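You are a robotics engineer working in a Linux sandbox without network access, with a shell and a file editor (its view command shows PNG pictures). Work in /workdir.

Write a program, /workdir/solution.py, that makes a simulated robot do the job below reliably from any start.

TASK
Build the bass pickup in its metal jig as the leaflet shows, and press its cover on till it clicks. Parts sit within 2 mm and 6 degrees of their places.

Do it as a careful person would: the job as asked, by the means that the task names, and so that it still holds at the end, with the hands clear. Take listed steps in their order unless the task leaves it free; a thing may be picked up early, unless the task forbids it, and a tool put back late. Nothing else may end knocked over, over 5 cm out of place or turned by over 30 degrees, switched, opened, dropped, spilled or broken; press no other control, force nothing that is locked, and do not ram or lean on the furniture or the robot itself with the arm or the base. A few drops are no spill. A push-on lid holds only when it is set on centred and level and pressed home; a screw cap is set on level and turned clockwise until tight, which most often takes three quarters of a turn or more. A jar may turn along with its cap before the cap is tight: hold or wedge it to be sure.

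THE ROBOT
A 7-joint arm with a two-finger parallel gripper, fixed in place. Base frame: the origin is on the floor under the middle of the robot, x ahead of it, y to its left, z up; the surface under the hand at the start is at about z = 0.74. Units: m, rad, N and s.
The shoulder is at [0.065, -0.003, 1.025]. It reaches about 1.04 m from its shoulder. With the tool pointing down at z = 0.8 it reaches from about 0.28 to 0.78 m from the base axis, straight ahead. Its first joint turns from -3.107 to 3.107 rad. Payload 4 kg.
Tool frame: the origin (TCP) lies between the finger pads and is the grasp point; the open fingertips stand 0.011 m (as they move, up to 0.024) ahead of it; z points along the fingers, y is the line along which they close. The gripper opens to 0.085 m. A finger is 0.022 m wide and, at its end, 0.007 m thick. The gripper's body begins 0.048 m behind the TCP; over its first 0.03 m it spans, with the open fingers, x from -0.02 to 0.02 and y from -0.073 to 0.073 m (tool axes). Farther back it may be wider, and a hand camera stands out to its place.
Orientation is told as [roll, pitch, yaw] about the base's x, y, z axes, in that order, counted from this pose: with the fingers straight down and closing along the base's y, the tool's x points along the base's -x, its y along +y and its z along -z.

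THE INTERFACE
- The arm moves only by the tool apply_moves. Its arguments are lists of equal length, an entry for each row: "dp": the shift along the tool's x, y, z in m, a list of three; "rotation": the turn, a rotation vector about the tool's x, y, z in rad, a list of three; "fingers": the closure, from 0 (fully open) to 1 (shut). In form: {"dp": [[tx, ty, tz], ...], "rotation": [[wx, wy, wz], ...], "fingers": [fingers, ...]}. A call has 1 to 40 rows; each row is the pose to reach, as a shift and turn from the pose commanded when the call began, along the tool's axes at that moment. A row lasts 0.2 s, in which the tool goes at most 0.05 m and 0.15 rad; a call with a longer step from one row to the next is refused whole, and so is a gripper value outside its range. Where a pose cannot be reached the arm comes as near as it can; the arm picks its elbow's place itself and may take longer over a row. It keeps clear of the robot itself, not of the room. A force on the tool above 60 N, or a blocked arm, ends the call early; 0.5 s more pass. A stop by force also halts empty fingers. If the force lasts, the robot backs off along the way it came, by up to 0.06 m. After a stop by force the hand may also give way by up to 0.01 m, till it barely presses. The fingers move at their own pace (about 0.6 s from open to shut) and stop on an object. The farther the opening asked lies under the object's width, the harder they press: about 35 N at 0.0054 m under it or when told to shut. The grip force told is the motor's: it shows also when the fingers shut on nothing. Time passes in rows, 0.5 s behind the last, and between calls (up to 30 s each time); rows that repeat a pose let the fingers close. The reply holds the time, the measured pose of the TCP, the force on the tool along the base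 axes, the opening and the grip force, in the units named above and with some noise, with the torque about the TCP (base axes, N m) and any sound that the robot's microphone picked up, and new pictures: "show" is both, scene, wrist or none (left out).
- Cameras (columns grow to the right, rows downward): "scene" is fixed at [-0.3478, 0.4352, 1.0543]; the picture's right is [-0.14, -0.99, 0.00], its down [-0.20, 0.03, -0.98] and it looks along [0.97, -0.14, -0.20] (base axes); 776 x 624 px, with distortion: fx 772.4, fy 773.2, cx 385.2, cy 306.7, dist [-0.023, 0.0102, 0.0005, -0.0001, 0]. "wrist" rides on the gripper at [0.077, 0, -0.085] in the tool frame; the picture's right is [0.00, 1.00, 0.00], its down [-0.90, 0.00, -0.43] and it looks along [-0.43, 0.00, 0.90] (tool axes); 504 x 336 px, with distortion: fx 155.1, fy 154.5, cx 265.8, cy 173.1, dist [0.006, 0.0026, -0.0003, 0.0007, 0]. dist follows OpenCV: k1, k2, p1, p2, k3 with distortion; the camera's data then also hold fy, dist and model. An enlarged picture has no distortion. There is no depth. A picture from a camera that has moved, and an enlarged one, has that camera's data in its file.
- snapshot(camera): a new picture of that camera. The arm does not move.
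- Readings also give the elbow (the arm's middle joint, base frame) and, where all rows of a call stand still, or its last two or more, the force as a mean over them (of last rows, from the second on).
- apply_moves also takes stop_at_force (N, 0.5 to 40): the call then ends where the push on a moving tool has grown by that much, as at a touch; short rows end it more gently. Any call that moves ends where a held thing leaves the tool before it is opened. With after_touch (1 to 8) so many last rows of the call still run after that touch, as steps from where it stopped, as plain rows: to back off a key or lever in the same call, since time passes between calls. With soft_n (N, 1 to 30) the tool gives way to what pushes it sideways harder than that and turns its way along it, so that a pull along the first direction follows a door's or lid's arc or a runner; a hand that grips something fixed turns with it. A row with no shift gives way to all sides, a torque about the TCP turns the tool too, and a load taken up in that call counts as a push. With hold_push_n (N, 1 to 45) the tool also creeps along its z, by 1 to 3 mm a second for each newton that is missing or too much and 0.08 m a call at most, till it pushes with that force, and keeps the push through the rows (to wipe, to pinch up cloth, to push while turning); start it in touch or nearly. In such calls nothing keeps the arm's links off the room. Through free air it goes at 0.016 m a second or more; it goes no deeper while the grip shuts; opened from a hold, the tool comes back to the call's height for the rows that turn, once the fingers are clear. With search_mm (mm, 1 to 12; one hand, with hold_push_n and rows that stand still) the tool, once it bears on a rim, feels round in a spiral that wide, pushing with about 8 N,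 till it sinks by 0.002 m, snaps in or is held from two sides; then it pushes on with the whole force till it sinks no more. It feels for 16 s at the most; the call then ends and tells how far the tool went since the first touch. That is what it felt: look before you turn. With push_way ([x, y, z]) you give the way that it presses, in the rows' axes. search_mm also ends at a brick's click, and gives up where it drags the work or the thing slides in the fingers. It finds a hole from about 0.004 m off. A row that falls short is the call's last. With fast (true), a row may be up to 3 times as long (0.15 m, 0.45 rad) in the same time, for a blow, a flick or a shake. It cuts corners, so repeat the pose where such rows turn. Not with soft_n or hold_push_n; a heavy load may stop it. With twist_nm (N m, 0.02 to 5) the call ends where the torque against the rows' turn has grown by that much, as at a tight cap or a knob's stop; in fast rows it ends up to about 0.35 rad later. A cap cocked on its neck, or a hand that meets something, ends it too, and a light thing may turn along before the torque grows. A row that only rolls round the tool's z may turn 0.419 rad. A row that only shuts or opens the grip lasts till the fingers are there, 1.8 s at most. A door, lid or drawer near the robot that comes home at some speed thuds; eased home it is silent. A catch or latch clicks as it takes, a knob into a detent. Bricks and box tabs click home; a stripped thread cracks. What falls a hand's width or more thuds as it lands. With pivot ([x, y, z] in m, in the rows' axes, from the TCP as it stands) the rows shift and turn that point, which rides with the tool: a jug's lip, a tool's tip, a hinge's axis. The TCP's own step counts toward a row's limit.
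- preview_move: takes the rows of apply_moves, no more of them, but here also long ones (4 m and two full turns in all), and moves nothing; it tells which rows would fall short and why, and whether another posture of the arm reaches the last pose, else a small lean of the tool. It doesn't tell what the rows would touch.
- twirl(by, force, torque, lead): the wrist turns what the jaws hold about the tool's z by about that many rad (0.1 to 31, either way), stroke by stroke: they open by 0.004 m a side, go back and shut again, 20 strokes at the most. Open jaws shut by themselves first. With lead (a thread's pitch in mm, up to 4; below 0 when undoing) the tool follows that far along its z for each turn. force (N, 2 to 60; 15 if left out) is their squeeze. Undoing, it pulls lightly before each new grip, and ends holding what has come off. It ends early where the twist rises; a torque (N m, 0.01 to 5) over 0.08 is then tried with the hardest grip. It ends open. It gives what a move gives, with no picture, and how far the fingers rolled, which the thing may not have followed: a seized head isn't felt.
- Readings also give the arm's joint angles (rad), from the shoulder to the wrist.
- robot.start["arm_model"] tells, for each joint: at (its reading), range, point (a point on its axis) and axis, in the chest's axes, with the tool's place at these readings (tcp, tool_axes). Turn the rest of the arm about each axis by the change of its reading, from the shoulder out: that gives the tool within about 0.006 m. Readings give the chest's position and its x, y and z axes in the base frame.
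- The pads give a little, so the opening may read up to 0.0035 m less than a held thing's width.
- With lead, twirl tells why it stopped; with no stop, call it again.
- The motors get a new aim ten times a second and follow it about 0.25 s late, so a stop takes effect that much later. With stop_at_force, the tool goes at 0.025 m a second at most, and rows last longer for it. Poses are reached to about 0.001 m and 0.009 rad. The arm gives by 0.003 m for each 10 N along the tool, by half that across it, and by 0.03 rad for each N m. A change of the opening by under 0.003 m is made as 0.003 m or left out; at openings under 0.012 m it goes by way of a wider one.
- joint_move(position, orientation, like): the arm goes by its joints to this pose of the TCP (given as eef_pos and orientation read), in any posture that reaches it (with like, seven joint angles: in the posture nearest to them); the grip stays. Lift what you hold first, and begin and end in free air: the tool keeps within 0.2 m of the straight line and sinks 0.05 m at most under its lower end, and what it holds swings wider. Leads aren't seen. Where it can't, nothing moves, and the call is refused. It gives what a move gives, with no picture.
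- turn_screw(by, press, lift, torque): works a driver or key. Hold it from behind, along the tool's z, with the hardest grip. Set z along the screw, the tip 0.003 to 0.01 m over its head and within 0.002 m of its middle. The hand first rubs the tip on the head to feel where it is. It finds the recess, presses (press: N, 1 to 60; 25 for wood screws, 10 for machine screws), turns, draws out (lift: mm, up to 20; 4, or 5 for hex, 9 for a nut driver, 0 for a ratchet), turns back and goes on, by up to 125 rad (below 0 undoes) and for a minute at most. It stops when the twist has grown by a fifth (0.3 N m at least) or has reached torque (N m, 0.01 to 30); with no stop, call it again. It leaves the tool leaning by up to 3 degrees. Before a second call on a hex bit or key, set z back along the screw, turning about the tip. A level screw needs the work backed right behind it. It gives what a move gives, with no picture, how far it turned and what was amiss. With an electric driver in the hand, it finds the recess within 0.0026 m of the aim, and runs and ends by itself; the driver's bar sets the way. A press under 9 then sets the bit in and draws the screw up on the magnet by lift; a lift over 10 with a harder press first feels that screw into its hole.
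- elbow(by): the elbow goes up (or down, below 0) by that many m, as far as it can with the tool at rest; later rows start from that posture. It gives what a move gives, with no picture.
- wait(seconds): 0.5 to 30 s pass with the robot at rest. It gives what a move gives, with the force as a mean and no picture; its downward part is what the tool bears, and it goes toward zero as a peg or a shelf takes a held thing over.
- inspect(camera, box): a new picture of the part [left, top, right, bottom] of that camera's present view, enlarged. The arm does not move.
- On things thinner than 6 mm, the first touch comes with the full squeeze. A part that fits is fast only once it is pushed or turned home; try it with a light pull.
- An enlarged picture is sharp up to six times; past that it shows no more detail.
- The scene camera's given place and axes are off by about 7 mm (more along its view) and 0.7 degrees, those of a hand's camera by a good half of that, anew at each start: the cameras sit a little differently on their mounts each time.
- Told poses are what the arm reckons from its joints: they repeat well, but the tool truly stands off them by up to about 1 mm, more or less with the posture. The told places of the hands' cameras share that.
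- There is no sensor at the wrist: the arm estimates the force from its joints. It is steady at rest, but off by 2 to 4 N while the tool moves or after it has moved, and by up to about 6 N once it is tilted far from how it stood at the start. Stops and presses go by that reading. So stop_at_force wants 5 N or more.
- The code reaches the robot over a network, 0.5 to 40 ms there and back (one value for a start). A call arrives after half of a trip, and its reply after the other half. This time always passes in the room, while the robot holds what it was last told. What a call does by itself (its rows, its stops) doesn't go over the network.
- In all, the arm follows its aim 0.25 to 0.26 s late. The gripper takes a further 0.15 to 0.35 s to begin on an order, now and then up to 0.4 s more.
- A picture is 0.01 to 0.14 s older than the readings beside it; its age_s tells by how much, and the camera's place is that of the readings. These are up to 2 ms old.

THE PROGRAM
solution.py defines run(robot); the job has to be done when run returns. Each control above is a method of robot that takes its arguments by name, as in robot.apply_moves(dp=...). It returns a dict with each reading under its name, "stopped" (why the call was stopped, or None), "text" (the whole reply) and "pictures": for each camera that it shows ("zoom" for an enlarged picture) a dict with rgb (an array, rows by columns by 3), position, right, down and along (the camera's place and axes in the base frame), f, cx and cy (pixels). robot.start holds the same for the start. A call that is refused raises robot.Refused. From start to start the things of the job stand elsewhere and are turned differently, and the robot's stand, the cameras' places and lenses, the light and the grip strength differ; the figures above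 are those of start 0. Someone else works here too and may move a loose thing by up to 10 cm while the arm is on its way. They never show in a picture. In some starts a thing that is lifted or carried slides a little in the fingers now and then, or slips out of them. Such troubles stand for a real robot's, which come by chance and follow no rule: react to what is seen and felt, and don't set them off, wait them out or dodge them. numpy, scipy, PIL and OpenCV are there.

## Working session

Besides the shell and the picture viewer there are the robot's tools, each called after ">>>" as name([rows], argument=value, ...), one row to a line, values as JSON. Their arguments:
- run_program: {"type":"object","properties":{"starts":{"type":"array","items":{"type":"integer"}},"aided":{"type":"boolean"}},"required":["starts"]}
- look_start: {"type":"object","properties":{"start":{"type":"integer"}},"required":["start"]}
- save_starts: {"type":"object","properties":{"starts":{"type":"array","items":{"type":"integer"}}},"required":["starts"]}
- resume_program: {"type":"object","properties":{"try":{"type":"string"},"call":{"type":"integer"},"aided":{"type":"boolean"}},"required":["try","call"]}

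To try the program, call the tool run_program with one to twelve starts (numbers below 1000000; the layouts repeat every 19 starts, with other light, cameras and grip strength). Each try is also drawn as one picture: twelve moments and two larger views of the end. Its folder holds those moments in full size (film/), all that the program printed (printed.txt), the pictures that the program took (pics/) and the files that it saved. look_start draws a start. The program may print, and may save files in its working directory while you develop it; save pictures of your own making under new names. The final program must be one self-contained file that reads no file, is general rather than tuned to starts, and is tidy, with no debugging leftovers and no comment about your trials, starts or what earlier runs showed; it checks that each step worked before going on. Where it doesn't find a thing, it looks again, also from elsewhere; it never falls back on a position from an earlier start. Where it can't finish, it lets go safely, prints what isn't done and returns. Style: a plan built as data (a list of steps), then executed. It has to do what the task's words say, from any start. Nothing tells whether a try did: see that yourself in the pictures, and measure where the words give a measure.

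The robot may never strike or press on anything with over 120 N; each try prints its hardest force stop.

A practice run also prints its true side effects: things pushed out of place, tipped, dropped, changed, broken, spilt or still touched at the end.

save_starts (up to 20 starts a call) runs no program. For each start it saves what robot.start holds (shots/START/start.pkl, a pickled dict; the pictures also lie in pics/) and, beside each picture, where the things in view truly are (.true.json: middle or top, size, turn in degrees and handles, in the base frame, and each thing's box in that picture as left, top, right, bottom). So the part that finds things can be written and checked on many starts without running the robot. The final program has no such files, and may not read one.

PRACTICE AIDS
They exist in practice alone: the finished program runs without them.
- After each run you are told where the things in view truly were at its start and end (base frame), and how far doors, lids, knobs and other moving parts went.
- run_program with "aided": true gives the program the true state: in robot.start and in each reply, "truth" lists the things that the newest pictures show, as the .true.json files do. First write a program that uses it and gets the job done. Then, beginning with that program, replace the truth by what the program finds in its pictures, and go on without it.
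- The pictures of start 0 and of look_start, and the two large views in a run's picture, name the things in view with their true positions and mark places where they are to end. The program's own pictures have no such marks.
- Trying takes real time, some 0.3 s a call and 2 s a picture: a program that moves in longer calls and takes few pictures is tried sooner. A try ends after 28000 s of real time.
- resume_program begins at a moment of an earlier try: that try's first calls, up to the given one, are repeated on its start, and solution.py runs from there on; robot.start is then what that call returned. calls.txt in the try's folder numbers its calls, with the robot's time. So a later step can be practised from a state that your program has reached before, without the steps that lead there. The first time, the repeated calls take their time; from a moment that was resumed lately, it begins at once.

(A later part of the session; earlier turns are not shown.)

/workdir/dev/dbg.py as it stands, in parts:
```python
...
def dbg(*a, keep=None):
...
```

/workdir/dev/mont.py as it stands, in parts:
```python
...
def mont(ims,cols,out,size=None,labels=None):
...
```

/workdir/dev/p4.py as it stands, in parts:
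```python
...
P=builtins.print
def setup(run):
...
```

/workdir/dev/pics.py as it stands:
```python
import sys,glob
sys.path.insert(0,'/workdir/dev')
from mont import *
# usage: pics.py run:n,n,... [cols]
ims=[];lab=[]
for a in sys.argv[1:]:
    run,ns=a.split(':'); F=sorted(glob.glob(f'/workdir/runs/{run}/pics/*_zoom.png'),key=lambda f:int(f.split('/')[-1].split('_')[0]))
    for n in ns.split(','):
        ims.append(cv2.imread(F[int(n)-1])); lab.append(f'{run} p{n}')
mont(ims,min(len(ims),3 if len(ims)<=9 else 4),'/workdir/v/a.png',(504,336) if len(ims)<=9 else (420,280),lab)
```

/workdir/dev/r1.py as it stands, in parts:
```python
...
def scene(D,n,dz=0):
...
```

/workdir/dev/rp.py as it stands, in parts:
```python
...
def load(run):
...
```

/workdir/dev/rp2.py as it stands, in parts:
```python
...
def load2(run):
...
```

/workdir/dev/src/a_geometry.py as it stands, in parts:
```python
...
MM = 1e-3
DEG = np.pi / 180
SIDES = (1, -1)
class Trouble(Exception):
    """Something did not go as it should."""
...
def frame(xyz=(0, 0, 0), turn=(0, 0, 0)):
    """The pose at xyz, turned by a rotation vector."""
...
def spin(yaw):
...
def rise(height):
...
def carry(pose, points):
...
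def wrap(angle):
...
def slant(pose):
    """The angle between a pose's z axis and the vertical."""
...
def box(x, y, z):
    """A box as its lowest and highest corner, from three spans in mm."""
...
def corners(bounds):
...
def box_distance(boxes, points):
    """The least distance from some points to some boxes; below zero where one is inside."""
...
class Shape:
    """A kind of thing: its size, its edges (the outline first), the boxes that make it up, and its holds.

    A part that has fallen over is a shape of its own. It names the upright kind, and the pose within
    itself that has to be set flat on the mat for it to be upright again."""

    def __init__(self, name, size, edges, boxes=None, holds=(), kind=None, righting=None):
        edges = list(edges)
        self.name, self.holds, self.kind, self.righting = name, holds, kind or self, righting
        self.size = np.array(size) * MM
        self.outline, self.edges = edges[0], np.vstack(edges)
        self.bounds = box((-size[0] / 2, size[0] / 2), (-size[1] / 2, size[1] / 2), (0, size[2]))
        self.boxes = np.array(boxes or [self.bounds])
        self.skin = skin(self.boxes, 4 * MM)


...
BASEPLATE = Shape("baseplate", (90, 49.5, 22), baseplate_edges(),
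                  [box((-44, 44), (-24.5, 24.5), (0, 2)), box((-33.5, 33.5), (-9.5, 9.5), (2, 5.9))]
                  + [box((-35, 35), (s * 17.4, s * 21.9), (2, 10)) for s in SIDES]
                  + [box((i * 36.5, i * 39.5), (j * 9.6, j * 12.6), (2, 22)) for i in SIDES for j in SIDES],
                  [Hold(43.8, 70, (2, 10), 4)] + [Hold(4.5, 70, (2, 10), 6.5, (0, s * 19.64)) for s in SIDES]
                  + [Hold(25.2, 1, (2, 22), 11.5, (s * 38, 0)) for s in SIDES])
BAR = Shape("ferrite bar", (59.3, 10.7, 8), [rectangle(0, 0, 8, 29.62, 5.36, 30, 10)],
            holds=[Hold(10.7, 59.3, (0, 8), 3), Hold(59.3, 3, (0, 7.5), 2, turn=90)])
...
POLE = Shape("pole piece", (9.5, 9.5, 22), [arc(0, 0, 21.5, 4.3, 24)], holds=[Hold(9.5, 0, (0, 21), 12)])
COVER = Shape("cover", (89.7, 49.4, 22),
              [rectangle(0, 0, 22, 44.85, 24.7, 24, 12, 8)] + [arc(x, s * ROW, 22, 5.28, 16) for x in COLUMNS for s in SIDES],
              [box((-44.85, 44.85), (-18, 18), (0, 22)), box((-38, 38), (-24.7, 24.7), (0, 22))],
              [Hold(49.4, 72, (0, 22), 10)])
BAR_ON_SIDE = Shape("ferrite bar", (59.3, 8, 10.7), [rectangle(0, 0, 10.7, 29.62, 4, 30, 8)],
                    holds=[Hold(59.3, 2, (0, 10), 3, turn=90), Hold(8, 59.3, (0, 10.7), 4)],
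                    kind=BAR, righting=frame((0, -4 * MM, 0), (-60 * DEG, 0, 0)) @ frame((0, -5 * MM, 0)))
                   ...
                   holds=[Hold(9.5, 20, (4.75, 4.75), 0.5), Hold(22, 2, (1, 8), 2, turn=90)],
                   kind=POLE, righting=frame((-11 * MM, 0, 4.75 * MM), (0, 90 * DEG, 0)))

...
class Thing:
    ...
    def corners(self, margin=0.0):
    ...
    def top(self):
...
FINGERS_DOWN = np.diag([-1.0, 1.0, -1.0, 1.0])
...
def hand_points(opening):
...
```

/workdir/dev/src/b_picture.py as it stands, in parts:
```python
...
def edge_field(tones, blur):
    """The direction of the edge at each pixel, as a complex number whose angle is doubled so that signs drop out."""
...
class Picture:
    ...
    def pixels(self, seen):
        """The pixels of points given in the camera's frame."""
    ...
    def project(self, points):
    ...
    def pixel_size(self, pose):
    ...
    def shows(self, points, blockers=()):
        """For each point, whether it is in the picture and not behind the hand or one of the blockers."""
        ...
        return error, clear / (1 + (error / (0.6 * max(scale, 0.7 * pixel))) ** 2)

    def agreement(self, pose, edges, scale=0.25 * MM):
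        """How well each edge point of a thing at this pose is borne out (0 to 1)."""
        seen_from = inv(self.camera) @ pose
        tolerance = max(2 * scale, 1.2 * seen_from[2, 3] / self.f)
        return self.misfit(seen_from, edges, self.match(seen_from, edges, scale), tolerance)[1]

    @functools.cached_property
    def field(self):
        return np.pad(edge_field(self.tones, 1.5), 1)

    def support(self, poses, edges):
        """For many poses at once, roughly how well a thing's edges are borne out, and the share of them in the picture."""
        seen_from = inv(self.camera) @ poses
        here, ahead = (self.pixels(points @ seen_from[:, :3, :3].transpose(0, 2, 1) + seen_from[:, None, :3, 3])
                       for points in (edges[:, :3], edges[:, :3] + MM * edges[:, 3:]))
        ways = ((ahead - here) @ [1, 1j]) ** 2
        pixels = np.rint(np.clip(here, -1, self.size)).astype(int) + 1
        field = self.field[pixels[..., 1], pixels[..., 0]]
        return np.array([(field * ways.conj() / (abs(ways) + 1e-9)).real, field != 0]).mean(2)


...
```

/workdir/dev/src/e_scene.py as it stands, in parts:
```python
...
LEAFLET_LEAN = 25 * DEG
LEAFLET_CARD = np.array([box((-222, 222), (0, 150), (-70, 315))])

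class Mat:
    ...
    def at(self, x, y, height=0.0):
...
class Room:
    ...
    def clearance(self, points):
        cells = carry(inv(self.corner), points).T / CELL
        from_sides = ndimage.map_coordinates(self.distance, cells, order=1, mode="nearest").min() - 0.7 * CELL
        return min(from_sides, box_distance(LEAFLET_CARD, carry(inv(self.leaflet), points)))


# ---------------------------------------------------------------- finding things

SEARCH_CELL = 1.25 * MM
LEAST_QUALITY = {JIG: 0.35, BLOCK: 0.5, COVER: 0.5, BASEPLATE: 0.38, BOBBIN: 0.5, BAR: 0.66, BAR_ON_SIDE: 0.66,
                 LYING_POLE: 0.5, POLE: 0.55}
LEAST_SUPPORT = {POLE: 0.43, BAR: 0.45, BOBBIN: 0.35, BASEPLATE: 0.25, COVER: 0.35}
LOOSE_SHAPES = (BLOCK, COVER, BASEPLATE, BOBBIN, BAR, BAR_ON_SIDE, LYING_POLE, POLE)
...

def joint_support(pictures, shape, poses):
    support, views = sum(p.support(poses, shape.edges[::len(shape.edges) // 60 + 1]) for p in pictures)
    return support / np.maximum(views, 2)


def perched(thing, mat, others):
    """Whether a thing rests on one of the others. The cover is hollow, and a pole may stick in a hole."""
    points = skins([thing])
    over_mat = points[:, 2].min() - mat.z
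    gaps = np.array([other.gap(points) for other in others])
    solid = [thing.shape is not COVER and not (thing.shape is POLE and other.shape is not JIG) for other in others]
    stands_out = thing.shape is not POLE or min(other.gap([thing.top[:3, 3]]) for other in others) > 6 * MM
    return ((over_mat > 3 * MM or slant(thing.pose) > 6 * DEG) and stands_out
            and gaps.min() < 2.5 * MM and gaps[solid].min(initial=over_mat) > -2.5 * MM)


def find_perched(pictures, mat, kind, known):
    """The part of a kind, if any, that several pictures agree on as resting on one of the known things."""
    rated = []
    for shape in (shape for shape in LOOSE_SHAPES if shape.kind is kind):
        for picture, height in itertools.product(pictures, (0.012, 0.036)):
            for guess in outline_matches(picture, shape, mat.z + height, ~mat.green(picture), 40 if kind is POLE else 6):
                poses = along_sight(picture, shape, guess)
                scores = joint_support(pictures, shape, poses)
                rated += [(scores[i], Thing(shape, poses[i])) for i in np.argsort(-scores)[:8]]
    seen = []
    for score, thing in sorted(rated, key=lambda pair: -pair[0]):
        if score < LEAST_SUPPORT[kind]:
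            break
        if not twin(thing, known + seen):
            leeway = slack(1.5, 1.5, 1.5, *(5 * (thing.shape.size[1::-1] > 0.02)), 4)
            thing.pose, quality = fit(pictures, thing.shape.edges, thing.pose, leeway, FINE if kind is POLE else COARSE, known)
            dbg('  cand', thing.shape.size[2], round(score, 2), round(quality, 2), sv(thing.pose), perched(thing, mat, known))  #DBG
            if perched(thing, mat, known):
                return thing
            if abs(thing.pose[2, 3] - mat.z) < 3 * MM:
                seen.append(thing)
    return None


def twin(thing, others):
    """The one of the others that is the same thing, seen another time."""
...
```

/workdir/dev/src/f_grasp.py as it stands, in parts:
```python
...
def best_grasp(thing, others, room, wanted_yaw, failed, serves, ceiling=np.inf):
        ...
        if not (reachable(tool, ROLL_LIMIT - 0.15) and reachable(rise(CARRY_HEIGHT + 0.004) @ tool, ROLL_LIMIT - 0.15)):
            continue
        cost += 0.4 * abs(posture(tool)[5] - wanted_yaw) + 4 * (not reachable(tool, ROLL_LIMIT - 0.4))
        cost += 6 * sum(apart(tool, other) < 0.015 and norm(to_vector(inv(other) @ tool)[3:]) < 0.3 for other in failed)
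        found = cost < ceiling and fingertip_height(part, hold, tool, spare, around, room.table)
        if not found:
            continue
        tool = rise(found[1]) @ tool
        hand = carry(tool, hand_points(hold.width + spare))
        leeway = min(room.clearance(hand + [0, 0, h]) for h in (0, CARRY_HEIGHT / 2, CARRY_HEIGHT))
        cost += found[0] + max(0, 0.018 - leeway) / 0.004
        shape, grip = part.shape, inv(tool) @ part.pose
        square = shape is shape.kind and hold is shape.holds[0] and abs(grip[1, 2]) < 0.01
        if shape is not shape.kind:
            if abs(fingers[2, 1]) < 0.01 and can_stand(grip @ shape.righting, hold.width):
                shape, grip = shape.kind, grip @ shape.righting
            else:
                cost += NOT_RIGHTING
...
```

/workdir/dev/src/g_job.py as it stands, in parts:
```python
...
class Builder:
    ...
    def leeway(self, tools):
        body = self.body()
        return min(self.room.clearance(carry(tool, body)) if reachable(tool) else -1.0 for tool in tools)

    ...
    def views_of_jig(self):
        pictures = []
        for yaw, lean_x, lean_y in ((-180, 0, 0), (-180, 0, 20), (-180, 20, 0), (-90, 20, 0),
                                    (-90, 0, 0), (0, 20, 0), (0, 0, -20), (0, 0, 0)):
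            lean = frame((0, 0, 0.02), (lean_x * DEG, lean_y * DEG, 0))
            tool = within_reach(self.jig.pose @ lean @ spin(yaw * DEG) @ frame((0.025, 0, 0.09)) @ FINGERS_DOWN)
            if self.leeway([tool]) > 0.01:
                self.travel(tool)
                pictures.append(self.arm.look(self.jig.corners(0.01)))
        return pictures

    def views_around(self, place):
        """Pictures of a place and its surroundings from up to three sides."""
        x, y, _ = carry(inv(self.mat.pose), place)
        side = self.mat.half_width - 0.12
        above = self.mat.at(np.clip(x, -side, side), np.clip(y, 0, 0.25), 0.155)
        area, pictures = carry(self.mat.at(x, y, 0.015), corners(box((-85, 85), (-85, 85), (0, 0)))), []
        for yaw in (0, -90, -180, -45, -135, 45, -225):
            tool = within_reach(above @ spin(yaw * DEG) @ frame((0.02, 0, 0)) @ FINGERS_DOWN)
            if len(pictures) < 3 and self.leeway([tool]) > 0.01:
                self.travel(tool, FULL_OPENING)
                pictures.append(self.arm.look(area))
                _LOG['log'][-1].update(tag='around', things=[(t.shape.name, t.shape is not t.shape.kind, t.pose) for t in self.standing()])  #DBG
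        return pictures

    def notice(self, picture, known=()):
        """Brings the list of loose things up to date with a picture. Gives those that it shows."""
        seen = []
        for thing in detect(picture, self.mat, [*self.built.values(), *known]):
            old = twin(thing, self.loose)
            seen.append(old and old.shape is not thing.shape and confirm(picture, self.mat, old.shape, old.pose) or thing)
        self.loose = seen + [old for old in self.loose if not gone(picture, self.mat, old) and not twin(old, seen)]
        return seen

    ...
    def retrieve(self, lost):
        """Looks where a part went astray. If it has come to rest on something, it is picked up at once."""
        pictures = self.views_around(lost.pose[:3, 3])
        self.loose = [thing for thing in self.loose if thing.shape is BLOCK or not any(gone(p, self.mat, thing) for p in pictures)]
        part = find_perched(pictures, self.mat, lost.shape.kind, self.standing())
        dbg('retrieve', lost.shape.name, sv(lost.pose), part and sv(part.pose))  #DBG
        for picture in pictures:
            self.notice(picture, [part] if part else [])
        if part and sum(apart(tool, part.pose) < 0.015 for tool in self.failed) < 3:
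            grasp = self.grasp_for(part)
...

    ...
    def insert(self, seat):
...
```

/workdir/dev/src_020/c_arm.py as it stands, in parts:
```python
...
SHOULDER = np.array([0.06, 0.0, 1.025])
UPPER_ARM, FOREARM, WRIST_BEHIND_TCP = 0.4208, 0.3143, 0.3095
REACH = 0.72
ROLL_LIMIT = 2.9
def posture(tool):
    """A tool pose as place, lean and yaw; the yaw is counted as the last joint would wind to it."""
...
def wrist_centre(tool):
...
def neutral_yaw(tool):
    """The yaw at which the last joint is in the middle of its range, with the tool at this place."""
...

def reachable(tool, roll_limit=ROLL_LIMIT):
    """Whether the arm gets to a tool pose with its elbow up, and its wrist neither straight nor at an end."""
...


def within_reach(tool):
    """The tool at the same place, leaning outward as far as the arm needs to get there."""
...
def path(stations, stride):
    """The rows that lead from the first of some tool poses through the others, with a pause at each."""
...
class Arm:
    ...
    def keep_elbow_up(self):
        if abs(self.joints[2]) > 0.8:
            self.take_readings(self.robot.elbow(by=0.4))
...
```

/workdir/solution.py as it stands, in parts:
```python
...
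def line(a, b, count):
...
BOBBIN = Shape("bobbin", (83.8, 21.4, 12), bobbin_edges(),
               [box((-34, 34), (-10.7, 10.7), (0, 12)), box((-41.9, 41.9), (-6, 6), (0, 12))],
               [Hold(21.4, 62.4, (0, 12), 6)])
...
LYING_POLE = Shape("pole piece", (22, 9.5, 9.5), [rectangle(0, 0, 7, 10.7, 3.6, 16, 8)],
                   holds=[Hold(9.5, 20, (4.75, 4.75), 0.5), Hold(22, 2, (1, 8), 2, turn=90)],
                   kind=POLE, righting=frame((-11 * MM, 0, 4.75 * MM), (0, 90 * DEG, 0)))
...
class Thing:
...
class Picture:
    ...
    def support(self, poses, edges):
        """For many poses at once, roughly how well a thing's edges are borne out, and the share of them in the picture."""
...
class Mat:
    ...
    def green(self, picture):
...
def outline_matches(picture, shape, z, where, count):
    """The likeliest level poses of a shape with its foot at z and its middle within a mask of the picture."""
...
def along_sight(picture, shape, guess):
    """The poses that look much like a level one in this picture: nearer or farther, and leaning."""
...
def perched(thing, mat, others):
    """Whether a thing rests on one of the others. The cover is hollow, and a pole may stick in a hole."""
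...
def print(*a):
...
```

```bash
cd /workdir; cat > /tmp/e.py <<'E'
import sys; sys.path.insert(0,'dev'); from ed import *
cut('c_arm.py','def reachable(','def within_reach(','''def forearm(tool):
    """The forearm's pose: from the elbow, z to the wrist, y across the plane in which the arm bends.

    Left to itself, the arm keeps its shoulder, its elbow and the tool's axis in one plane."""
    span = min(norm(wrist_centre(tool) - SHOULDER), REACH)
    out = (wrist_centre(tool) - SHOULDER) / norm(wrist_centre(tool) - SHOULDER)
    down = tool[:3, 2] - (tool[:3, 2] @ out) * out
    down /= norm(down)
    dip = np.arccos(min(1.0, (span ** 2 + FOREARM ** 2 - UPPER_ARM ** 2) / (2 * span * FOREARM)))
    z, x = np.cos(dip) * out + np.sin(dip) * down, np.cos(dip) * down - np.sin(dip) * out
    return np.vstack([np.c_[x, np.cross(z, x), z, wrist_centre(tool) - FOREARM * z], [0, 0, 0, 1]])


def reachable(tool, roll_limit=ROLL_LIMIT):
    """Whether the arm gets to a tool pose with none of its wrist's joints at an end."""
    if not 0.25 < norm(wrist_centre(tool) - SHOULDER) < REACH or slant(tool) > 64 * DEG or tool[2, 2] > 0:
        return False
    wrist = forearm(tool)[:3, :3].T @ tool[:3, :3]
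    yaw = posture(tool)[5] - neutral_yaw(tool)
    roll = yaw + wrap(np.arctan2(wrist[1, 0], -wrist[1, 1]) - yaw)
    return wrist[2, 2] > np.cos(1.97) and max(abs(yaw), abs(roll)) < roll_limit


''')
sub('c_arm.py','abs(self.joints[2]) > 0.8','abs(self.joints[2]) > 0.5')
sub('e_scene.py','''LEAFLET_CARD = ''','''ELBOW_RADIUS = 0.06
LEAFLET_CARD = ''','''        return min(from_sides, box_distance(LEAFLET_CARD, carry(inv(self.leaflet), points)))
''','''        return min(from_sides, box_distance(LEAFLET_CARD, carry(inv(self.leaflet), points)))

    def leeway(self, tool, body):
        """The clearance of the elbow and of some points that ride with the tool."""
        return min(self.clearance(carry(tool, body)), self.clearance(forearm(tool)[None, :3, 3]) - ELBOW_RADIUS)
''')
sub('f_grasp.py','''        hand = carry(tool, hand_points(hold.width + spare))
        leeway = min(room.clearance(hand + [0, 0, h]) for h in''','''        leeway = min(room.leeway(rise(h) @ tool, hand_points(hold.width + spare)) for h in''')
sub('g_job.py','self.room.clearance(carry(tool, body)) if','self.room.leeway(tool, body) if')
E
python3 /tmp/e.py; dev/build.sh; cat > dev/r2.py <<'E'
from p4 import *
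D,pic,mat,jig,over,T,room=setup('022_start9'); P('hw',mat.half_width,carry(inv(mat.pose),SHOULDER))
for r,az,j in ((.7,45,(.14,1.04,1.32)),(.7,68,(.21,1.13,1.68)),(.7,90,(.35,1.28,1.85)),(.7,-45,(1.62,1.07,-1.24)),(.52,0,(1.19,.67,-.3)),(.52,45,(-.03,.84,1.03)),(.52,68,(-.03,.89,1.9)),(.52,90,(.08,.98,2.08)),(.52,112,(.23,1.07,2.2)),(.52,-45,(1.97,.94,-1.49)),(.52,-90,(1.69,1.03,-2)),(.52,-135,(1.3,1.2,-2.43))):
    tool=frame((r*.707,r*.707,mat.z+.085))@spin(45*DEG+az*DEG)@frame(turn=(0,-45*DEG,0))@spin(np.pi)@FINGERS_DOWN
    e=SHOULDER+.4208*np.array([np.sin(j[1])*np.cos(j[0]),np.sin(j[1])*np.sin(j[0]),np.cos(j[1])]); F=forearm(tool); w=F[:3,:3].T@tool[:3,:3]
    P(r,az,'true',carry(inv(mat.pose),e),'model',carry(inv(mat.pose),F[:3,3]),'j7',j[2],round(np.arctan2(w[1,0],-w[1,1]),2),'yaw',round(posture(tool)[5]-neutral_yaw(tool),2),'lee',round(room.clearance(F[None,:3,3])-ELBOW_RADIUS,3))
t=frame((.2613,.3781,.9844))@FINGERS_DOWN; w=forearm(t)[:3,:3].T@t[:3,:3]; P(np.arctan2(w[1,0],-w[1,1]),np.arccos(w[2,2]),forearm(t)[:3,3])
E
python3 dev/r2.py
```

```text
hw 0.3439783328141642 [ 0.06 -0.37  0.29]
0.7 45 true [ 0.27 -0.08  0.5 ] model [ 0.29 -0.09  0.49] j7 1.32 1.12 yaw 1.01 lee -0.008
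0.7 68 true [ 0.26 -0.05  0.46] model [ 0.3  -0.06  0.45] j7 1.68 1.47 yaw 1.46 lee -0.017
0.7 90 true [ 0.23 -0.    0.41] model [ 0.25 -0.01  0.39] j7 1.85 1.74 yaw 1.83 lee 0.028
0.7 -45 true [-0.22 -0.12  0.49] model [-0.22 -0.11  0.48] j7 -1.24 -1.25 yaw -1.16 lee 0.058
0.52 0 true [-0.05 -0.13  0.62] model [-0.03 -0.12  0.61] j7 -0.3 -0.21 yaw -0.16 lee 0.235
0.52 45 true [ 0.28 -0.15  0.57] model [ 0.34 -0.18  0.53] j7 1.03 1.2 yaw 1.12 lee -0.062
0.52 68 true [ 0.29 -0.14  0.55] model [ 0.36 -0.17  0.5 ] j7 1.9 1.54 yaw 1.57 lee -0.088
0.52 90 true [ 0.28 -0.1   0.52] model [ 0.34 -0.13  0.49] j7 2.08 1.8 yaw 1.92 lee -0.057
0.52 112 true [ 0.25 -0.05  0.49] model [ 0.29 -0.07  0.47] j7 2.2 2.05 yaw 2.23 lee -0.007
0.52 -45 true [-0.26 -0.24  0.53] model [-0.27 -0.24  0.52] j7 -1.49 -1.37 yaw -1.33 lee 0.007
0.52 -90 true [-0.23 -0.14  0.5 ] model [-0.25 -0.15  0.48] j7 -2 -1.92 yaw -2.07 lee 0.029
0.52 -135 true [-0.14 -0.03  0.44] model [-0.12 -0.02  0.44] j7 -2.43 -2.49 yaw -2.66 lee 0.154
2.060025821155283 1.1529440827462565 [0.13 0.12 1.42]
```

```bash
cd /workdir; grep -v "travel\|guide\|held\|off \|lower\|seated\|touch\|cand.*False\|press " runs/021_start3/dbg.txt | sed -n '/CHAOS pole 4 of the rear/,$p' | cut -c1-135 | sed 's/  */ /g; s/Trying to set in//' | head -70
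```

```text
[229/p61] CHAOS pole 4 of the rear bobbin [-26.78 -11.69 51.8 -0.4 0. -1.39]
[229/p61] PRINT  pole 4 of the rear bobbin: the pole piece left the fingers.
[237/p64] retrieve pole piece [477.49 415.66 792.06 -0.38 0.16 -46.29] None
[239/p65] look pole piece [ 474.28 295.14 740.26 -0. 0. -117.89] [-0.2 0.12]
[239/p65] pick [ 0. 0. 36.5 -0. 180. 0. ] cost 0.0 open 21 slant 0
[243/p65] shut 9.3 [ 1.7 -3.4 -1.1] [-0.01 0.18 0.16 -0.23 0. -0.1 ]
[257/p68] ===== set in pole 1 of the front bobbin
[260/p69] look pole piece [640.67 356.82 740.26 -0. -0. -66.03] [ 0.6 -0.63]
[260/p69] pick [ -0. 0. 36.5 0. 180. -0. ] cost 0.0 open 21 slant 0
[264/p69] shut 9.3 [ 0.8 -0.5 -0.8] [-0.22 -0.53 0.36 0.11 -0. -0.02]
[266/p69] CHAOS pole 1 of the front bobbin [ 29.19 -11.47 51.9 -0.11 0. -0.18]
[266/p69] PRINT  pole 1 of the front bobbin: the pole piece left the fingers.
[272/p70] PRINT  pole 1 of the front bobbin: pole 1 of the front bobbin is not in its seat.
[280/p73] cand 0.0095 0.43 0.49 [552.17 381.16 762.7 0.81 -2.51 36.33] True
[280/p73] retrieve pole piece [517.81 376.55 761.34 0. 0. -45.01] [552.17 381.16 762.7 0.81 -2.51 36.33]
[280/p73] pick [ 7.64 -0. 27.33 -123.13 123.13 -8.61] cost 36.9 open 34 slant 8
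[284/p73] shut 22.3 [ 1.7 -1.2 1.8] [ 0.04 0.89 -1.19 -0.28 0.05 -0.13]
[288/p73] aside [493.5 299.61 740.26 0. 0. 135.1 ] 1.2 [ 0.3 -2. 1. ]
[292/p74] look pole piece [255.95 386.95 740.26 -0. -0. 66.24] [-0.04 0.47]
[292/p74] pick [ 1.67 0. 36.38 0. -172. -0. ] cost 4.7 open 21 slant 8
[296/p74] shut 9.3 [ 1.7 -1.1 0.4] [ 0.1 0.1 -0.4 0.1 -0.08 -0.08]
[310/p77] ===== set in pole 2 of the front bobbin
[313/p78] look pole piece [318.5 552.93 740.26 0. -0. 156.08] [-0.24 -0.3 ]
[313/p78] pick [ -4.27 0. 37.21 -0. -172. 0. ] cost 8.5 open 21 slant 8
[317/p78] shut 9.3 [ 2.8 -2.2 -0.7] [ 0.28 -0.53 0.69 0.1 -0.02 -0.1 ]
[331/p81] ===== set in pole 3 of the front bobbin
[334/p82] look pole piece [493.5 299.61 740.26 0. 0. 135.1 ] None
[336/p83] look pole piece [436.53 369.24 740.28 -0. 0. 58.37] [-0.89 0.21]
[336/p83] pick [ 0. 0. 24.86 -0. -180. -0. ] cost 25.7 open 21 slant 0
[340/p83] shut 9.3 [ 1.8 -2.4 -1.2] [-0.56 0.23 0.15 0.11 -0.23 -0.36]
[344/p83] aside [422.72 341.91 740.26 0. 0. -44.9 ] 1.0 [ 1.2 -1.4 0.4]
[350/p84] look pole piece [422.72 341.91 740.26 0. 0. -44.9 ] [-0.92 0.97]
[350/p84] pick [ 4.62 0. 35.14 0. -138. 0. ] cost 19.2 open 21 slant 48
[354/p84] shut 9.3 [ 4.8 0.9 -1.4] [ 0.13 0.12 0.03 -0.21 0.01 0.34]
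[358/p84] aside [422.77 313.62 740.26 0. 0. -89.9 ] 2.2 [-2.6 -3.7 4.3]
[363/p85] look pole piece [422.77 313.62 740.26 0. 0. -89.9 ] [0.62 0.56]
[363/p85] pick [ 0. 0. 36.5 -0. 180. 0. ] cost 0.0 open 21 slant 0
[367/p85] shut 9.6 [ 1. -1.9 -2.5] [-0.3 0.38 0.36 -0.17 0.23 -0.02]
[381/p88] ===== set in pole 4 of the front bobbin
[395/p98] look pole piece [497.67 302.99 740.22 -0. -0. 135.2 ] None
[395/p98] PRINT  pole 4 of the front bobbin: no pole piece is where the hand can take it.
[404/p101] retrieve pole piece [572.18 252.96 740.15 0. 0. 45.04] None
[410/p104] retrieve pole piece [703.84 315.89 740.75 -0. 0. 161.74] None
[416/p107] retrieve pole piece [504.71 405.03 740.26 0. 0. -44.91] None
[418/p108] look pole piece [497.14 302.86 740.26 -0. -0. 135.66] [ 0.95 -0.31]
[418/p108] pick [ 4.55 0. 35.2 -0. -138. 0. ] cost 25.3 open 21 slant 48
[422/p108] shut 9.6 [ 3.2 1.8 -1.9] [-0.11 -0.12 0.36 -0.03 0.07 0.03]
[424/p108] PRINT  pole 4 of the front bobbin: the pole piece left the fingers.
[432/p111] cand 0.0095 0.48 0.59 [463.39 405.01 757.02 6.68 -2.89 134.91] True
[432/p111] retrieve pole piece [489.39 311.57 913.81 35.33 84.76 -35.28] [463.39 405.01 757.02 6.68 -2.89 134.91]
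[432/p111] pick [ 7.99 0.4 30.22 127.28 -127.28 -0. ] cost 43.8 open 34 slant 6
[436/p111] shut 0.0 [ 1.9 -0.9 -0.5] [ 0.55 0.32 -0.52 -0.04 0.21 0.13]
[437/p111] PRINT  pole 4 of the front bobbin: the fingers did not close on the pole piece.
[445/p114] cand 0.0095 0.43 0.45 [501.84 326.06 753.48 11.82 -1.15 171. ] True
[445/p114] retrieve pole piece [463.39 405.01 757.02 6.68 -2.89 134.91] [501.84 326.06 753.48 11.82 -1.15 171. ]
[445/p114] pick [ 15.87 0. 35.77 0. -138. 0. ] cost 21.4 open 21 slant 40
[449/p114] shut 0.0 [-1. -2.7 1. ] [ 0.06 0.19 0.48 0.15 -0.2 -0.11]
[450/p114] PRINT  pole 4 of the front bobbin: the fingers did not close on the pole piece.
[458/p117] cand 0.0095 0.53 0.56 [463.6 405.16 756.81 8.59 -3.61 134. ] True
[458/p117] retrieve pole piece [501.84 326.06 753.48 11.82 -1.15 171. ] [463.6 405.16 756.81 8.59 -3.61 134. ]
[458/p117] pick [ 8. 0.51 30.2 -127.28 127.28 -0. ] cost 49.6 open 34 slant 7
[462/p117] shut 0.0 [ 1.8 -0.5 -0.2] [-0.14 -0.66 -0.58 0.06 -0.11 -0.03]
[463/p117] PRINT  pole 4 of the front bobbin: the fingers did not close on the pole piece.
[471/p120] retrieve pole piece [463.6 405.16 756.81 8.59 -3.61 134. ] None
[473/p121] look pole piece [503.53 318.61 740.3 -0. 0. 175.76] [0.43 0.34]
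[473/p121] pick [ 8. 0. 26.24 -127.28 127.28 -0. ] cost 32.8 open 34 slant 0
[477/p121] shut 22.9 [ 0.7 -1.9 -1.3] [ 0.17 -0.33 -0.36 0.29 -0.12 -0.28]
[481/p121] aside [479.33 313.72 740.26 0. 0. 135.1 ] 0.9 [-0.2 0.1 2.7]
[486/p122] look pole piece [479.33 313.72 740.26 0. 0. 135.1 ] [ 0.73 -1.28]
[486/p122] pick [ 4.54 0. 35.21 0. -138. -0. ] cost 13.3 open 21 slant 48
```

```bash
cd /workdir; grep "cover" runs/021_start3/dbg.txt | tail -8 | cut -c1-130;  grep -A3 "look cover" runs/021_start3/dbg.txt | grep "pick\|shut" | cut -c1-130; python3 dev/pics.py 021_start3:82,98,108,109,110,111,71,72,73; python3 dev/q4.py 021_start3 82,98,108 | tail -n +2 | head -16
```

```text
[518/p126] ===== set in the cover
[521/p127] look cover [703.31 316.03 740.95  -0.    -0.   161.71] [-0.07  0.16]
[526/p127] PRINT Trying to set in the cover: the fingers did not close on the cover.
[529/p128] look cover [703.33 315.85 740.73  -0.     0.   161.69] None
[543/p138] look cover [649.54 396.78 740.88  -0.     0.   155.48] [-0.8   0.03]
[557/p141] ===== press the cover till it clicks
[573/p141] PRINT The pickup is built and its cover has clicked.
[521/p127] pick [-12.5   0.   31.2   0.  180.    0. ] cost 1.4 open 61 slant 0
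[525/p127] shut 0.0 [ 0.6 -2.   0. ] [-0.54  0.1   0.03 -0.17  0.11  0.08]
[543/p138] pick [  0.    0.   31.2  -0.  180.    0. ] cost 0.1 open 61 slant 0
[547/p138] shut 49.3 [ 2.7 -0.3 -1.7] [-0.28  0.21 -0.14 -0.    0.    0.13]
021_start3 82 [] 0.2 px 0.4
    [497.2 303. ] 134 [0.48 0.   1.   1.   1.72 0.56] False
    [500.5 300.7] 143 [0.35 0.29 0.85 1.   1.2  0.23] False
    [493.6 305.1] 119 [0.36 0.   1.   1.   1.56 0.16] False
021_start3 98 [] 0.2 px 0.4
    [496.4 303.5] 135 [0.48 0.   1.   1.   1.72 0.48] False
    [499.5 300.8] 142 [0.32 0.25 0.88 1.   1.31 0.12] False
    [493.7 305.4] 127 [0.36 0.   1.   1.   1.54 0.19] False
021_start3 108 ['poleL'] 0.1 px 0.4
    [496.7 303.7] 135 [0.57 0.   1.   1.   1.72 0.52] True
```

View /workdir/v/a.png

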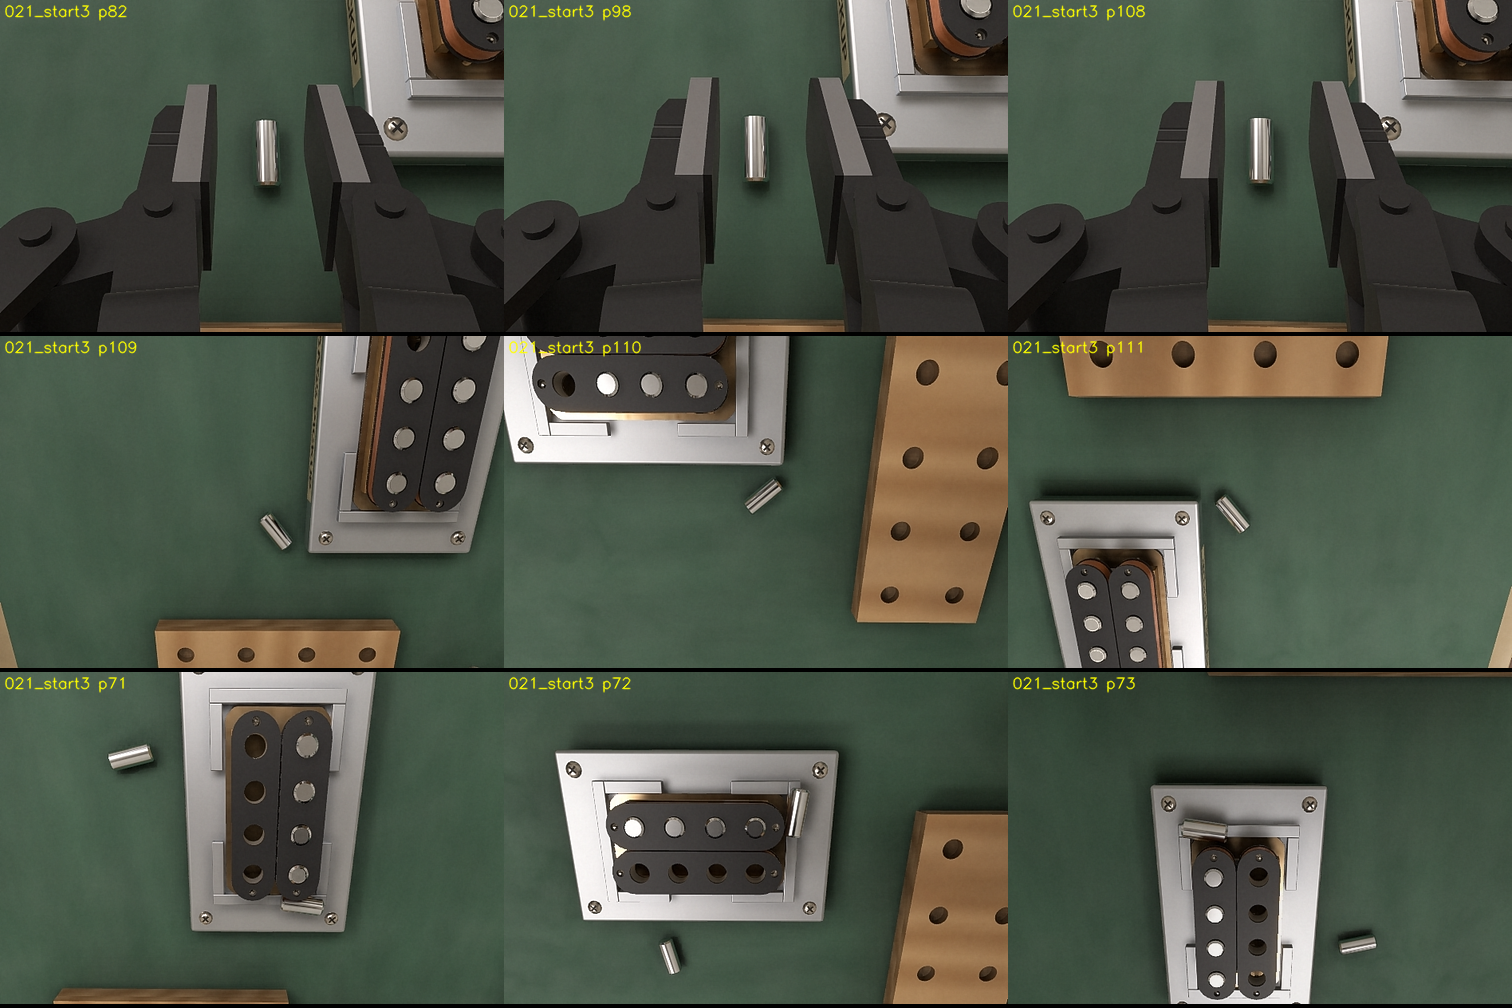

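```bash
cd /workdir; cat > dev/r3.py <<'E'
# all perched candidates in all triples, with truth
from r1 import *
import solution as S
def triples(run):
    D,pic,mat,jig,over=load2(run); L=D['log']; i=0; dz=.0006*(run<'021'); mat.z+=dz
    while i<len(L):
        if 'things' in L[i]:
            n=[j for j in range(i,min(i+3,len(L))) if 'things' in L[j] and L[j]['tag']==L[i]['tag']]
            yield i+1,[pic(j+1) for j in n],mat,*scene(D,n[-1]+1,dz); i=n[-1]
        i+=1
if __name__=='__main__':
  out=[]
  for run in sys.argv[1:]:
    for n,ps,mat,known,tr in triples(run):
        if sum(k.shape is BOBBIN and k.pose[2,3]>.755 for k in known)<2: continue
        T=[np.array(x['centre']) for x in tr if 'steel pole' in x['name'] and x['tilt']>60 and x['centre'][2]>.752]
        poses=np.vstack([along_sight(p,LYING_POLE,g) for p in ps for h in (.012,.036) for g in outline_matches(p,LYING_POLE,mat.z+h,~mat.green(p),40)])
        def sc(e):
            s,v=sum(p.support(poses,e) for p in ps); return s/np.maximum(v,2)
        F=np.array([sc(np.vstack([line((-10,y,7),(10,y,7),8) for y in (-3.6,3.6)])),sc(np.vstack([line((-9,y,7.5),(9,y,7.5),6) for y in (-1.8,0,1.8)])),
           sc(line((10.7,-3,7),(10.7,3,7),5)),sc(line((-10.7,-3,7),(-10.7,3,7),5))]).T
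        tot=.3*F[:,0]+.3*F[:,1]+.2*F[:,2]+.2*F[:,3]; old=F@[2/3,0,1/6,1/6]; idx=np.union1d(np.argsort(-tot)[:250],np.argsort(-old)[:250])
        for i in idx:
            t=Thing(LYING_POLE,poses[i])
            if perched(t,mat,known):
                mid=carry(t.pose,(0,0,.00475)); d=[norm(mid-c) for c in T]+[1]
                allp=min(norm(mid-x['centre']) for x in tr if 'steel pole' in x['name'])
                out.append((run,n,int(np.argmin(d)) if min(d)<.004 else -1 if allp>.016 else -2,F[i]))
        out+= [(run,n,k,np.zeros(4)) for k in range(len(T))]
  pickle.dump(out,open(f'/tmp/r3_{sys.argv[1]}.pkl','wb'))
E
python3 dev/r3.py 020_start4 021_start9 & python3 dev/r3.py 020_start7 021_start3; wait; cat > dev/r4.py <<'E'
import pickle,glob,numpy as np,collections
np.set_printoptions(precision=2,suppress=True,linewidth=200)
O=sum((pickle.load(open(f,'rb')) for f in glob.glob('/tmp/r3_*.pkl')),[])
for name,f in dict(old=lambda F:F@[2/3,0,1/6,1/6],a=lambda F:F@[.3,.3,.2,.2],b=lambda F:F@[.25,.45,.15,.15],c=lambda F:F@[.35,.25,.2,.2],m=lambda F:F@[.3,.3,0,0]+.4*min(F[2:]),m2=lambda F:.6*min(F[:2])+.2*sum(F[2:])).items():
    B=collections.defaultdict(float)
    for r,n,k,F in O: B[r,n,k]=max(B[r,n,k],f(F))
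    print(name,'true',np.sort([v for k,v in B.items() if k[2]>=0]),'false',np.sort([v for k,v in B.items() if k[2]==-1])[::-1][:6],'near',np.sort([v for k,v in B.items() if k[2]==-2])[::-1][:4])
E
python3 dev/r4.py
```

```text
old true [0.   0.   0.   0.   0.   0.   0.   0.   0.   0.   0.   0.43 0.54 0.54 0.56 0.57 0.57 0.61 0.61 0.63 0.64 0.65 0.66 0.66] false [0.48 0.46 0.43 0.43 0.41 0.41] near [0.7  0.7  0.65 0.64]
a true [0.   0.   0.   0.   0.   0.   0.   0.   0.   0.   0.   0.42 0.48 0.5  0.51 0.52 0.52 0.52 0.53 0.54 0.54 0.54 0.55 0.55] false [0.4  0.4  0.35 0.33 0.33 0.32] near [0.66 0.61 0.59 0.58]
b true [0.   0.   0.   0.   0.   0.   0.   0.   0.   0.   0.   0.5  0.5  0.51 0.53 0.53 0.54 0.54 0.54 0.55 0.55 0.55 0.55 0.56] false [0.46 0.46 0.34 0.34 0.34 0.32] near [0.69 0.63 0.61 0.59]
c true [0.   0.   0.   0.   0.   0.   0.   0.   0.   0.   0.   0.42 0.49 0.5  0.51 0.52 0.52 0.53 0.53 0.55 0.55 0.56 0.56 0.56] false [0.4  0.39 0.37 0.35 0.34 0.31] near [0.67 0.62 0.59 0.57]
m true [0.   0.   0.   0.   0.   0.   0.   0.   0.   0.   0.   0.41 0.46 0.47 0.47 0.47 0.5  0.5  0.5  0.5  0.51 0.52 0.52 0.52] false [0.33 0.32 0.28 0.25 0.23 0.22] near [0.66 0.6  0.58 0.57]
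m2 true [0.   0.   0.   0.   0.   0.   0.   0.   0.   0.   0.   0.39 0.43 0.45 0.45 0.46 0.46 0.46 0.47 0.48 0.48 0.49 0.49 0.52] false [0.38 0.38 0.27 0.27 0.25 0.25] near [0.65 0.57 0.56 0.53]
```

```bash
cd /workdir; cat > /tmp/e.py <<'E'
import sys; sys.path.insert(0,'dev'); from ed import *
sub('a_geometry.py',
'''    A part that has fallen over is a shape of its own.''','''    Gleams are streaks of light that help to find it, but not to measure it.
    A part that has fallen over is a shape of its own.''',
'holds=(), kind=None, righting=None):','holds=(), gleams=(), kind=None, righting=None):',
'''        self.outline, self.edges = edges[0], np.vstack(edges)
''','''        self.outline, self.edges, self.pattern = edges[0], np.vstack(edges), np.vstack([*edges, *gleams])
''',
'''                   kind=POLE, righting''','''                   gleams=[line((-9, y, 7.5), (9, y, 7.5), 10) for y in (-1.8, 0, 1.8)],
                   kind=POLE, righting''')
sub('b_picture.py',''', and the share of them in the picture."""''','''."""''',
'''        field = self.field[pixels[..., 1], pixels[..., 0]]
        return np.array([(field * ways.conj() / (abs(ways) + 1e-9)).real, field != 0]).mean(2)
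''','''        return (self.field[pixels[..., 1], pixels[..., 0]] * ways.conj() / (abs(ways) + 1e-9)).real.mean(1)
''')
cut('e_scene.py','def joint_support(','def perched(','''def joint_support(pictures, shape, poses):
    """For each pose, how well two of the pictures bear out a shape's sides and both of its ends."""
    edges = shape.pattern[::len(shape.pattern) // 90 + 1]
    across = abs(edges[:, 4]) > 0.7
    groups = (edges[~across], edges[across & (edges[:, 0] > 0)], edges[across & (edges[:, 0] < 0)])
    sides, *ends = np.array([[picture.support(poses, group) for picture in pictures] for group in groups])
    return np.sort(0.6 * sides + 0.4 * np.minimum(*ends), axis=0)[-2]


''')
sub('e_scene.py','''        if not twin(thing, known + seen):''','''        if not twin(thing, known) and all(norm(thing.top[:3, 3] - other.top[:3, 3]) > 0.02 for other in on_mat):''',
'''    seen = []
    for score''','''    on_mat = []
    for score''','seen.append(thing)','on_mat.append(thing)',
'LYING_POLE: 0.5,','LYING_POLE: 0.42,','score < LEAST_SUPPORT[kind]','score < LEAST_SUPPORT[thing.shape]',
'LEAST_SUPPORT = {POLE: 0.43, BAR: 0.45, BOBBIN: 0.35, BASEPLATE: 0.25, COVER: 0.35}','LEAST_SUPPORT = {COVER: 0.2, BASEPLATE: 0.2, BOBBIN: 0.2, BAR: 0.2, BAR_ON_SIDE: 0.2, LYING_POLE: 0.2, POLE: 0.2}')
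sub('g_job.py','''    def views_around(self, place):
        """Pictures of a place and its surroundings from up to three sides."""
        x, y, _ = carry(inv(self.mat.pose), place)
''','''    def views_around(self, thing):
        """Pictures of a thing's place and its surroundings from three sides."""
        x, y, _ = carry(inv(self.mat.pose), thing.middle)
''','''        area, pictures = carry(self.mat.at(x, y, 0.015), corners(box((-85, 85), (-85, 85), (0, 0)))), []
''','''        square = corners([(-1, -1, 0), (1, 1, 0)]) * (0.08 + thing.shape.kind.size[0] / 2)
        area, pictures = carry(self.mat.at(x, y, 0.015), square), []
''','''        return pictures

    def notice''','''        if len(pictures) < 2:
            raise Trouble(f"the camera does not get round the {thing.shape.name}")
        return pictures

    def notice''','self.views_around(lost.pose[:3, 3])','self.views_around(lost)')
E
python3 /tmp/e.py; dev/build.sh; cat > dev/r5.py <<'E'
# runs find_perched repeatedly on all triples; prints true/false scores
from r3 import *
import re
def cands(ps,mat,kind,known):
    out=[]; known=list(known); extra=[]
    tw=S.twin; S.twin=lambda t,o: tw(t,o) or next((e for e in extra if norm(carry(e.pose,(0,0,e.shape.size[2]/2))-carry(t.pose,(0,0,t.shape.size[2]/2)))<.014),None)
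    om=S.outline_matches; cache={}
    S.outline_matches=lambda p,s,z,w,c: cache.get((id(p),id(s),z)) or cache.setdefault((id(p),id(s),z),om(p,s,z,w,c))
    for _ in range(5):
        S._OUT.clear(); t=find_perched(ps,mat,kind,known)
        if not t: break
        sc,q=map(float,S._OUT[-1].split()[3:5]); out.append((sc,q,t)); extra.append(t)
        if not TRUE(t): break
    S.twin=tw; S.outline_matches=om; return out
for run in sys.argv[1:]:
    log=open(f'runs/{run}/dbg.txt').read(); kinds={int(n):k for n,k in re.findall(r'/p(\d+)\] retrieve (\w+)',log)}; o=''; seen=0
    for n,ps,mat,known,tr in triples(run):
        name=kinds.get(n+len(ps)-1,'pole'); kind={'pole':POLE,'cover':COVER,'ferrite':BAR,'bobbin':BOBBIN,'baseplate':BASEPLATE}[name]
        seen+=kind is BOBBIN
        if len(ps)<2 or kind is BOBBIN and seen>4: continue
        T=[x for x in tr if NAMES.get(next((k for k in NAMES if k in x['name']),0)) is kind]
        mid=lambda t:carry(t.pose,(0,0,t.shape.size[2]/2)); TRUE=lambda t:min([norm(mid(t)-x['centre']) for x in T]+[1])<.005
        C=cands(ps,mat,kind,known)
        miss=[x for x in T if x['foot_top_z'][1]>.7405+kind.size[2]+.004 or x['foot_top_z'][0]>.744]
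        miss=[x for x in miss if not any(norm(mid(t)-x['centre'])<.005 for t in known+[c[2] for c in C]) and sum(p.shows(np.array([x['centre']]))[0] for p in ps)>=2]
        o+=f' | {n}{name[:2]} '+' '.join(('+' if TRUE(t) else '-')+('L' if t.shape is not kind else 'U')+f'{s:.2f}'[2:] for s,q,t in C)+' MISS'*len(miss)
    P(run,o)
E
python3 dev/r5.py 020_start4 021_start9 021_start4 & python3 dev/r5.py 020_start7 021_start3 021_start10; wait
```

```text
020_start4  | 41po -U46 | 45po -U50 MISS | 49po +U45 -U41 | 53po +U70 | 57po +L47 +U44 -U43 | 61po +L51 +U51 +U49 -U44 | 65po  MISS | 69po +L54 +L50 +U43 +U42 -U42
021_start9  | 40bo -U23 | 49po +U48 -U23 | 60po -L24 | 68po +U59 -L25 | 83po -U25 | 103co -U36
021_start4  | 35bo +U40 -U31 | 38bo +U36 -U30 | 41bo +U35 -U32 | 44bo +U36 -U29
020_start7  | 43po -U37 | 47po -U49 | 51po +L54 -U30 | 55po +U70 | 59po +U52 +L51 -U26 | 63po +L51 +L50 -U33 | 67po  | 71po +U56 +L51 +L47 -U38 | 75po +L52 +U51 +L48 -U41
021_start3  | 34bo -U20 | 42bo -U27 | 62po -U23 | 71po +L40 -L36 | 99po  | 102po  | 105po -L23 | 109po -L23 | 112po -L22 | 115po -L22 | 118po -L21
021_start10  | 36bo -U26 MISS | 54bo -U25 | 57bo  | 60bo -U25
```

```bash
cd /workdir; cat > /tmp/e.py <<'E'
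import sys; sys.path.insert(0,'dev'); from ed import *
cut('b_picture.py','    @functools.cached_property','    def support(','''    def new_edges(self, known):
        """The picture's edge field without the edges of some known things, and with a blank border."""
        field, drawn = edge_field(self.tones, 1.5), np.zeros((*self.size[::-1], 2), np.float32)
        for thing in known:
            edges = thing.shape.edges
            edges = edges[self.shows(carry(thing.pose, edges[:, :3]), [other for other in known if other is not thing])]
            for a, b in zip(*(self.project(carry(thing.pose, edges[:, :3] + s * 1.5 * MM * edges[:, 3:])) for s in SIDES)):
                angle = 2 * np.arctan2(*(b - a)[::-1])
                cv2.line(drawn, np.rint(a).astype(int), np.rint(b).astype(int), (np.cos(angle), np.sin(angle)), 4)
        return np.pad(field * (1 - np.clip((field / (abs(field) + 1e-9) * (drawn @ [1, -1j])).real, 0, 1)), 1)

''')
sub('b_picture.py','def support(self, poses, edges):','def support(self, field, poses, edges):','(self.field[','(field[')
sub('e_scene.py','def joint_support(pictures, shape, poses):','def joint_support(views, shape, poses):',
'[picture.support(poses, group) for picture in pictures]','[picture.support(field, poses, group) for picture, field in views]',
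'''    rated = []
''','''    views, rated = [(picture, picture.new_edges(known if kind in (POLE, BAR) else [])) for picture in pictures], []
''','joint_support(pictures, shape, poses)','joint_support(views, shape, poses)')
E
python3 /tmp/e.py; dev/build.sh; sed -i 's/seen>4/seen>1/' dev/r5.py; python3 dev/r5.py 020_start4 021_start9 & python3 dev/r5.py 020_start7 021_start3; wait; grep -A3 "CHAOS the cover" runs/021_start9/dbg.txt | head -1;  grep "retrieve cover" runs/021_start9/dbg.txt
```

```text
020_start4  | 41po  | 45po +U39 | 49po +U39 | 53po +U70 -U24 | 57po +U40 +L40 | 61po +U51 +U44 +L43 | 65po  MISS | 69po +L47 +U42 +L39 +U39
021_start9  | 40bo -U23 | 49po +U48 | 60po  | 68po +U59 | 83po  | 103co -U36
020_start7  | 43po -U28 | 47po -U23 | 51po +L46 -U26 | 55po +U70 | 59po +U46 +L44 | 63po +L45 +L42 -U25 | 67po  | 71po +U47 +L47 +L43 -U32 | 75po +U47 +L44 +L37 -U32
021_start3  | 34bo -U20 | 62po  | 71po +L25 | 99po  | 102po  | 105po  | 109po  | 112po  | 115po  | 118po 
[513/p102] CHAOS the cover [24.94  2.83 51.31  0.06 -0.29  1.66]
[521/p105] retrieve cover [416.55 496.41 791.08  -0.05  -0.29 -43.32] [483.05 433.71 757.2    1.73  -0.9  148.03]
```

```bash
cd /workdir; cat > dev/r6.py <<'E'
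from r1 import *
ims=[];lab=[]
for run,ns in (('021_start3',(83,84,108,122,85,86,124,76)),('021_start9',(86,87,88,96,97,98,99,52))):
    D,pic,mat,jig,over=load2(run)
    tr=D['truth'][-1][1]; tr=tr['things'] if isinstance(tr,dict) else tr
    P([(x['tilt']) for x in tr if 'steel pole' in x['name']])
    for n in ns:
        p=pic(n); c=D['log'][n-1]['call']; tr=next((tr for k,tr in D['truth'] if k>=c),[]); tr=tr['things'] if isinstance(tr,dict) else tr
        x=min((x for x in tr if 'steel pole' in x['name']),key=lambda x:norm(np.array(x['centre'])-carry(p.tool,(0,0,.04))))
        u=p.project(np.array(x['centre'])); r=.016/p.pixel_size(frame(x['centre']))
        ims.append(cv2.resize(cv2.getRectSubPix(p.rgb[...,::-1].copy(),(int(2*r),int(2*r)),tuple(map(float,u))),(240,240),interpolation=cv2.INTER_CUBIC))
        d=p.project(np.array(x['centre'])+.012*np.array([np.cos((x['yaw']+90)*DEG),np.sin((x['yaw']+90)*DEG),0]))
        if x['tilt']==90: cv2.circle(ims[-1],tuple(((d-u)*120/r*1.2+120).astype(int)),3,(0,0,255),-1)
        lab.append(f"p{n} t{x['tilt']}")
mont(ims,8,'v/a.png',(190,190),lab)
E
python3 dev/r6.py
```

```text
[0, 0, 0, 0, 0, 0, 0, 180]
[0, 0, 0, 0, 0, 0, 0, 0]
```

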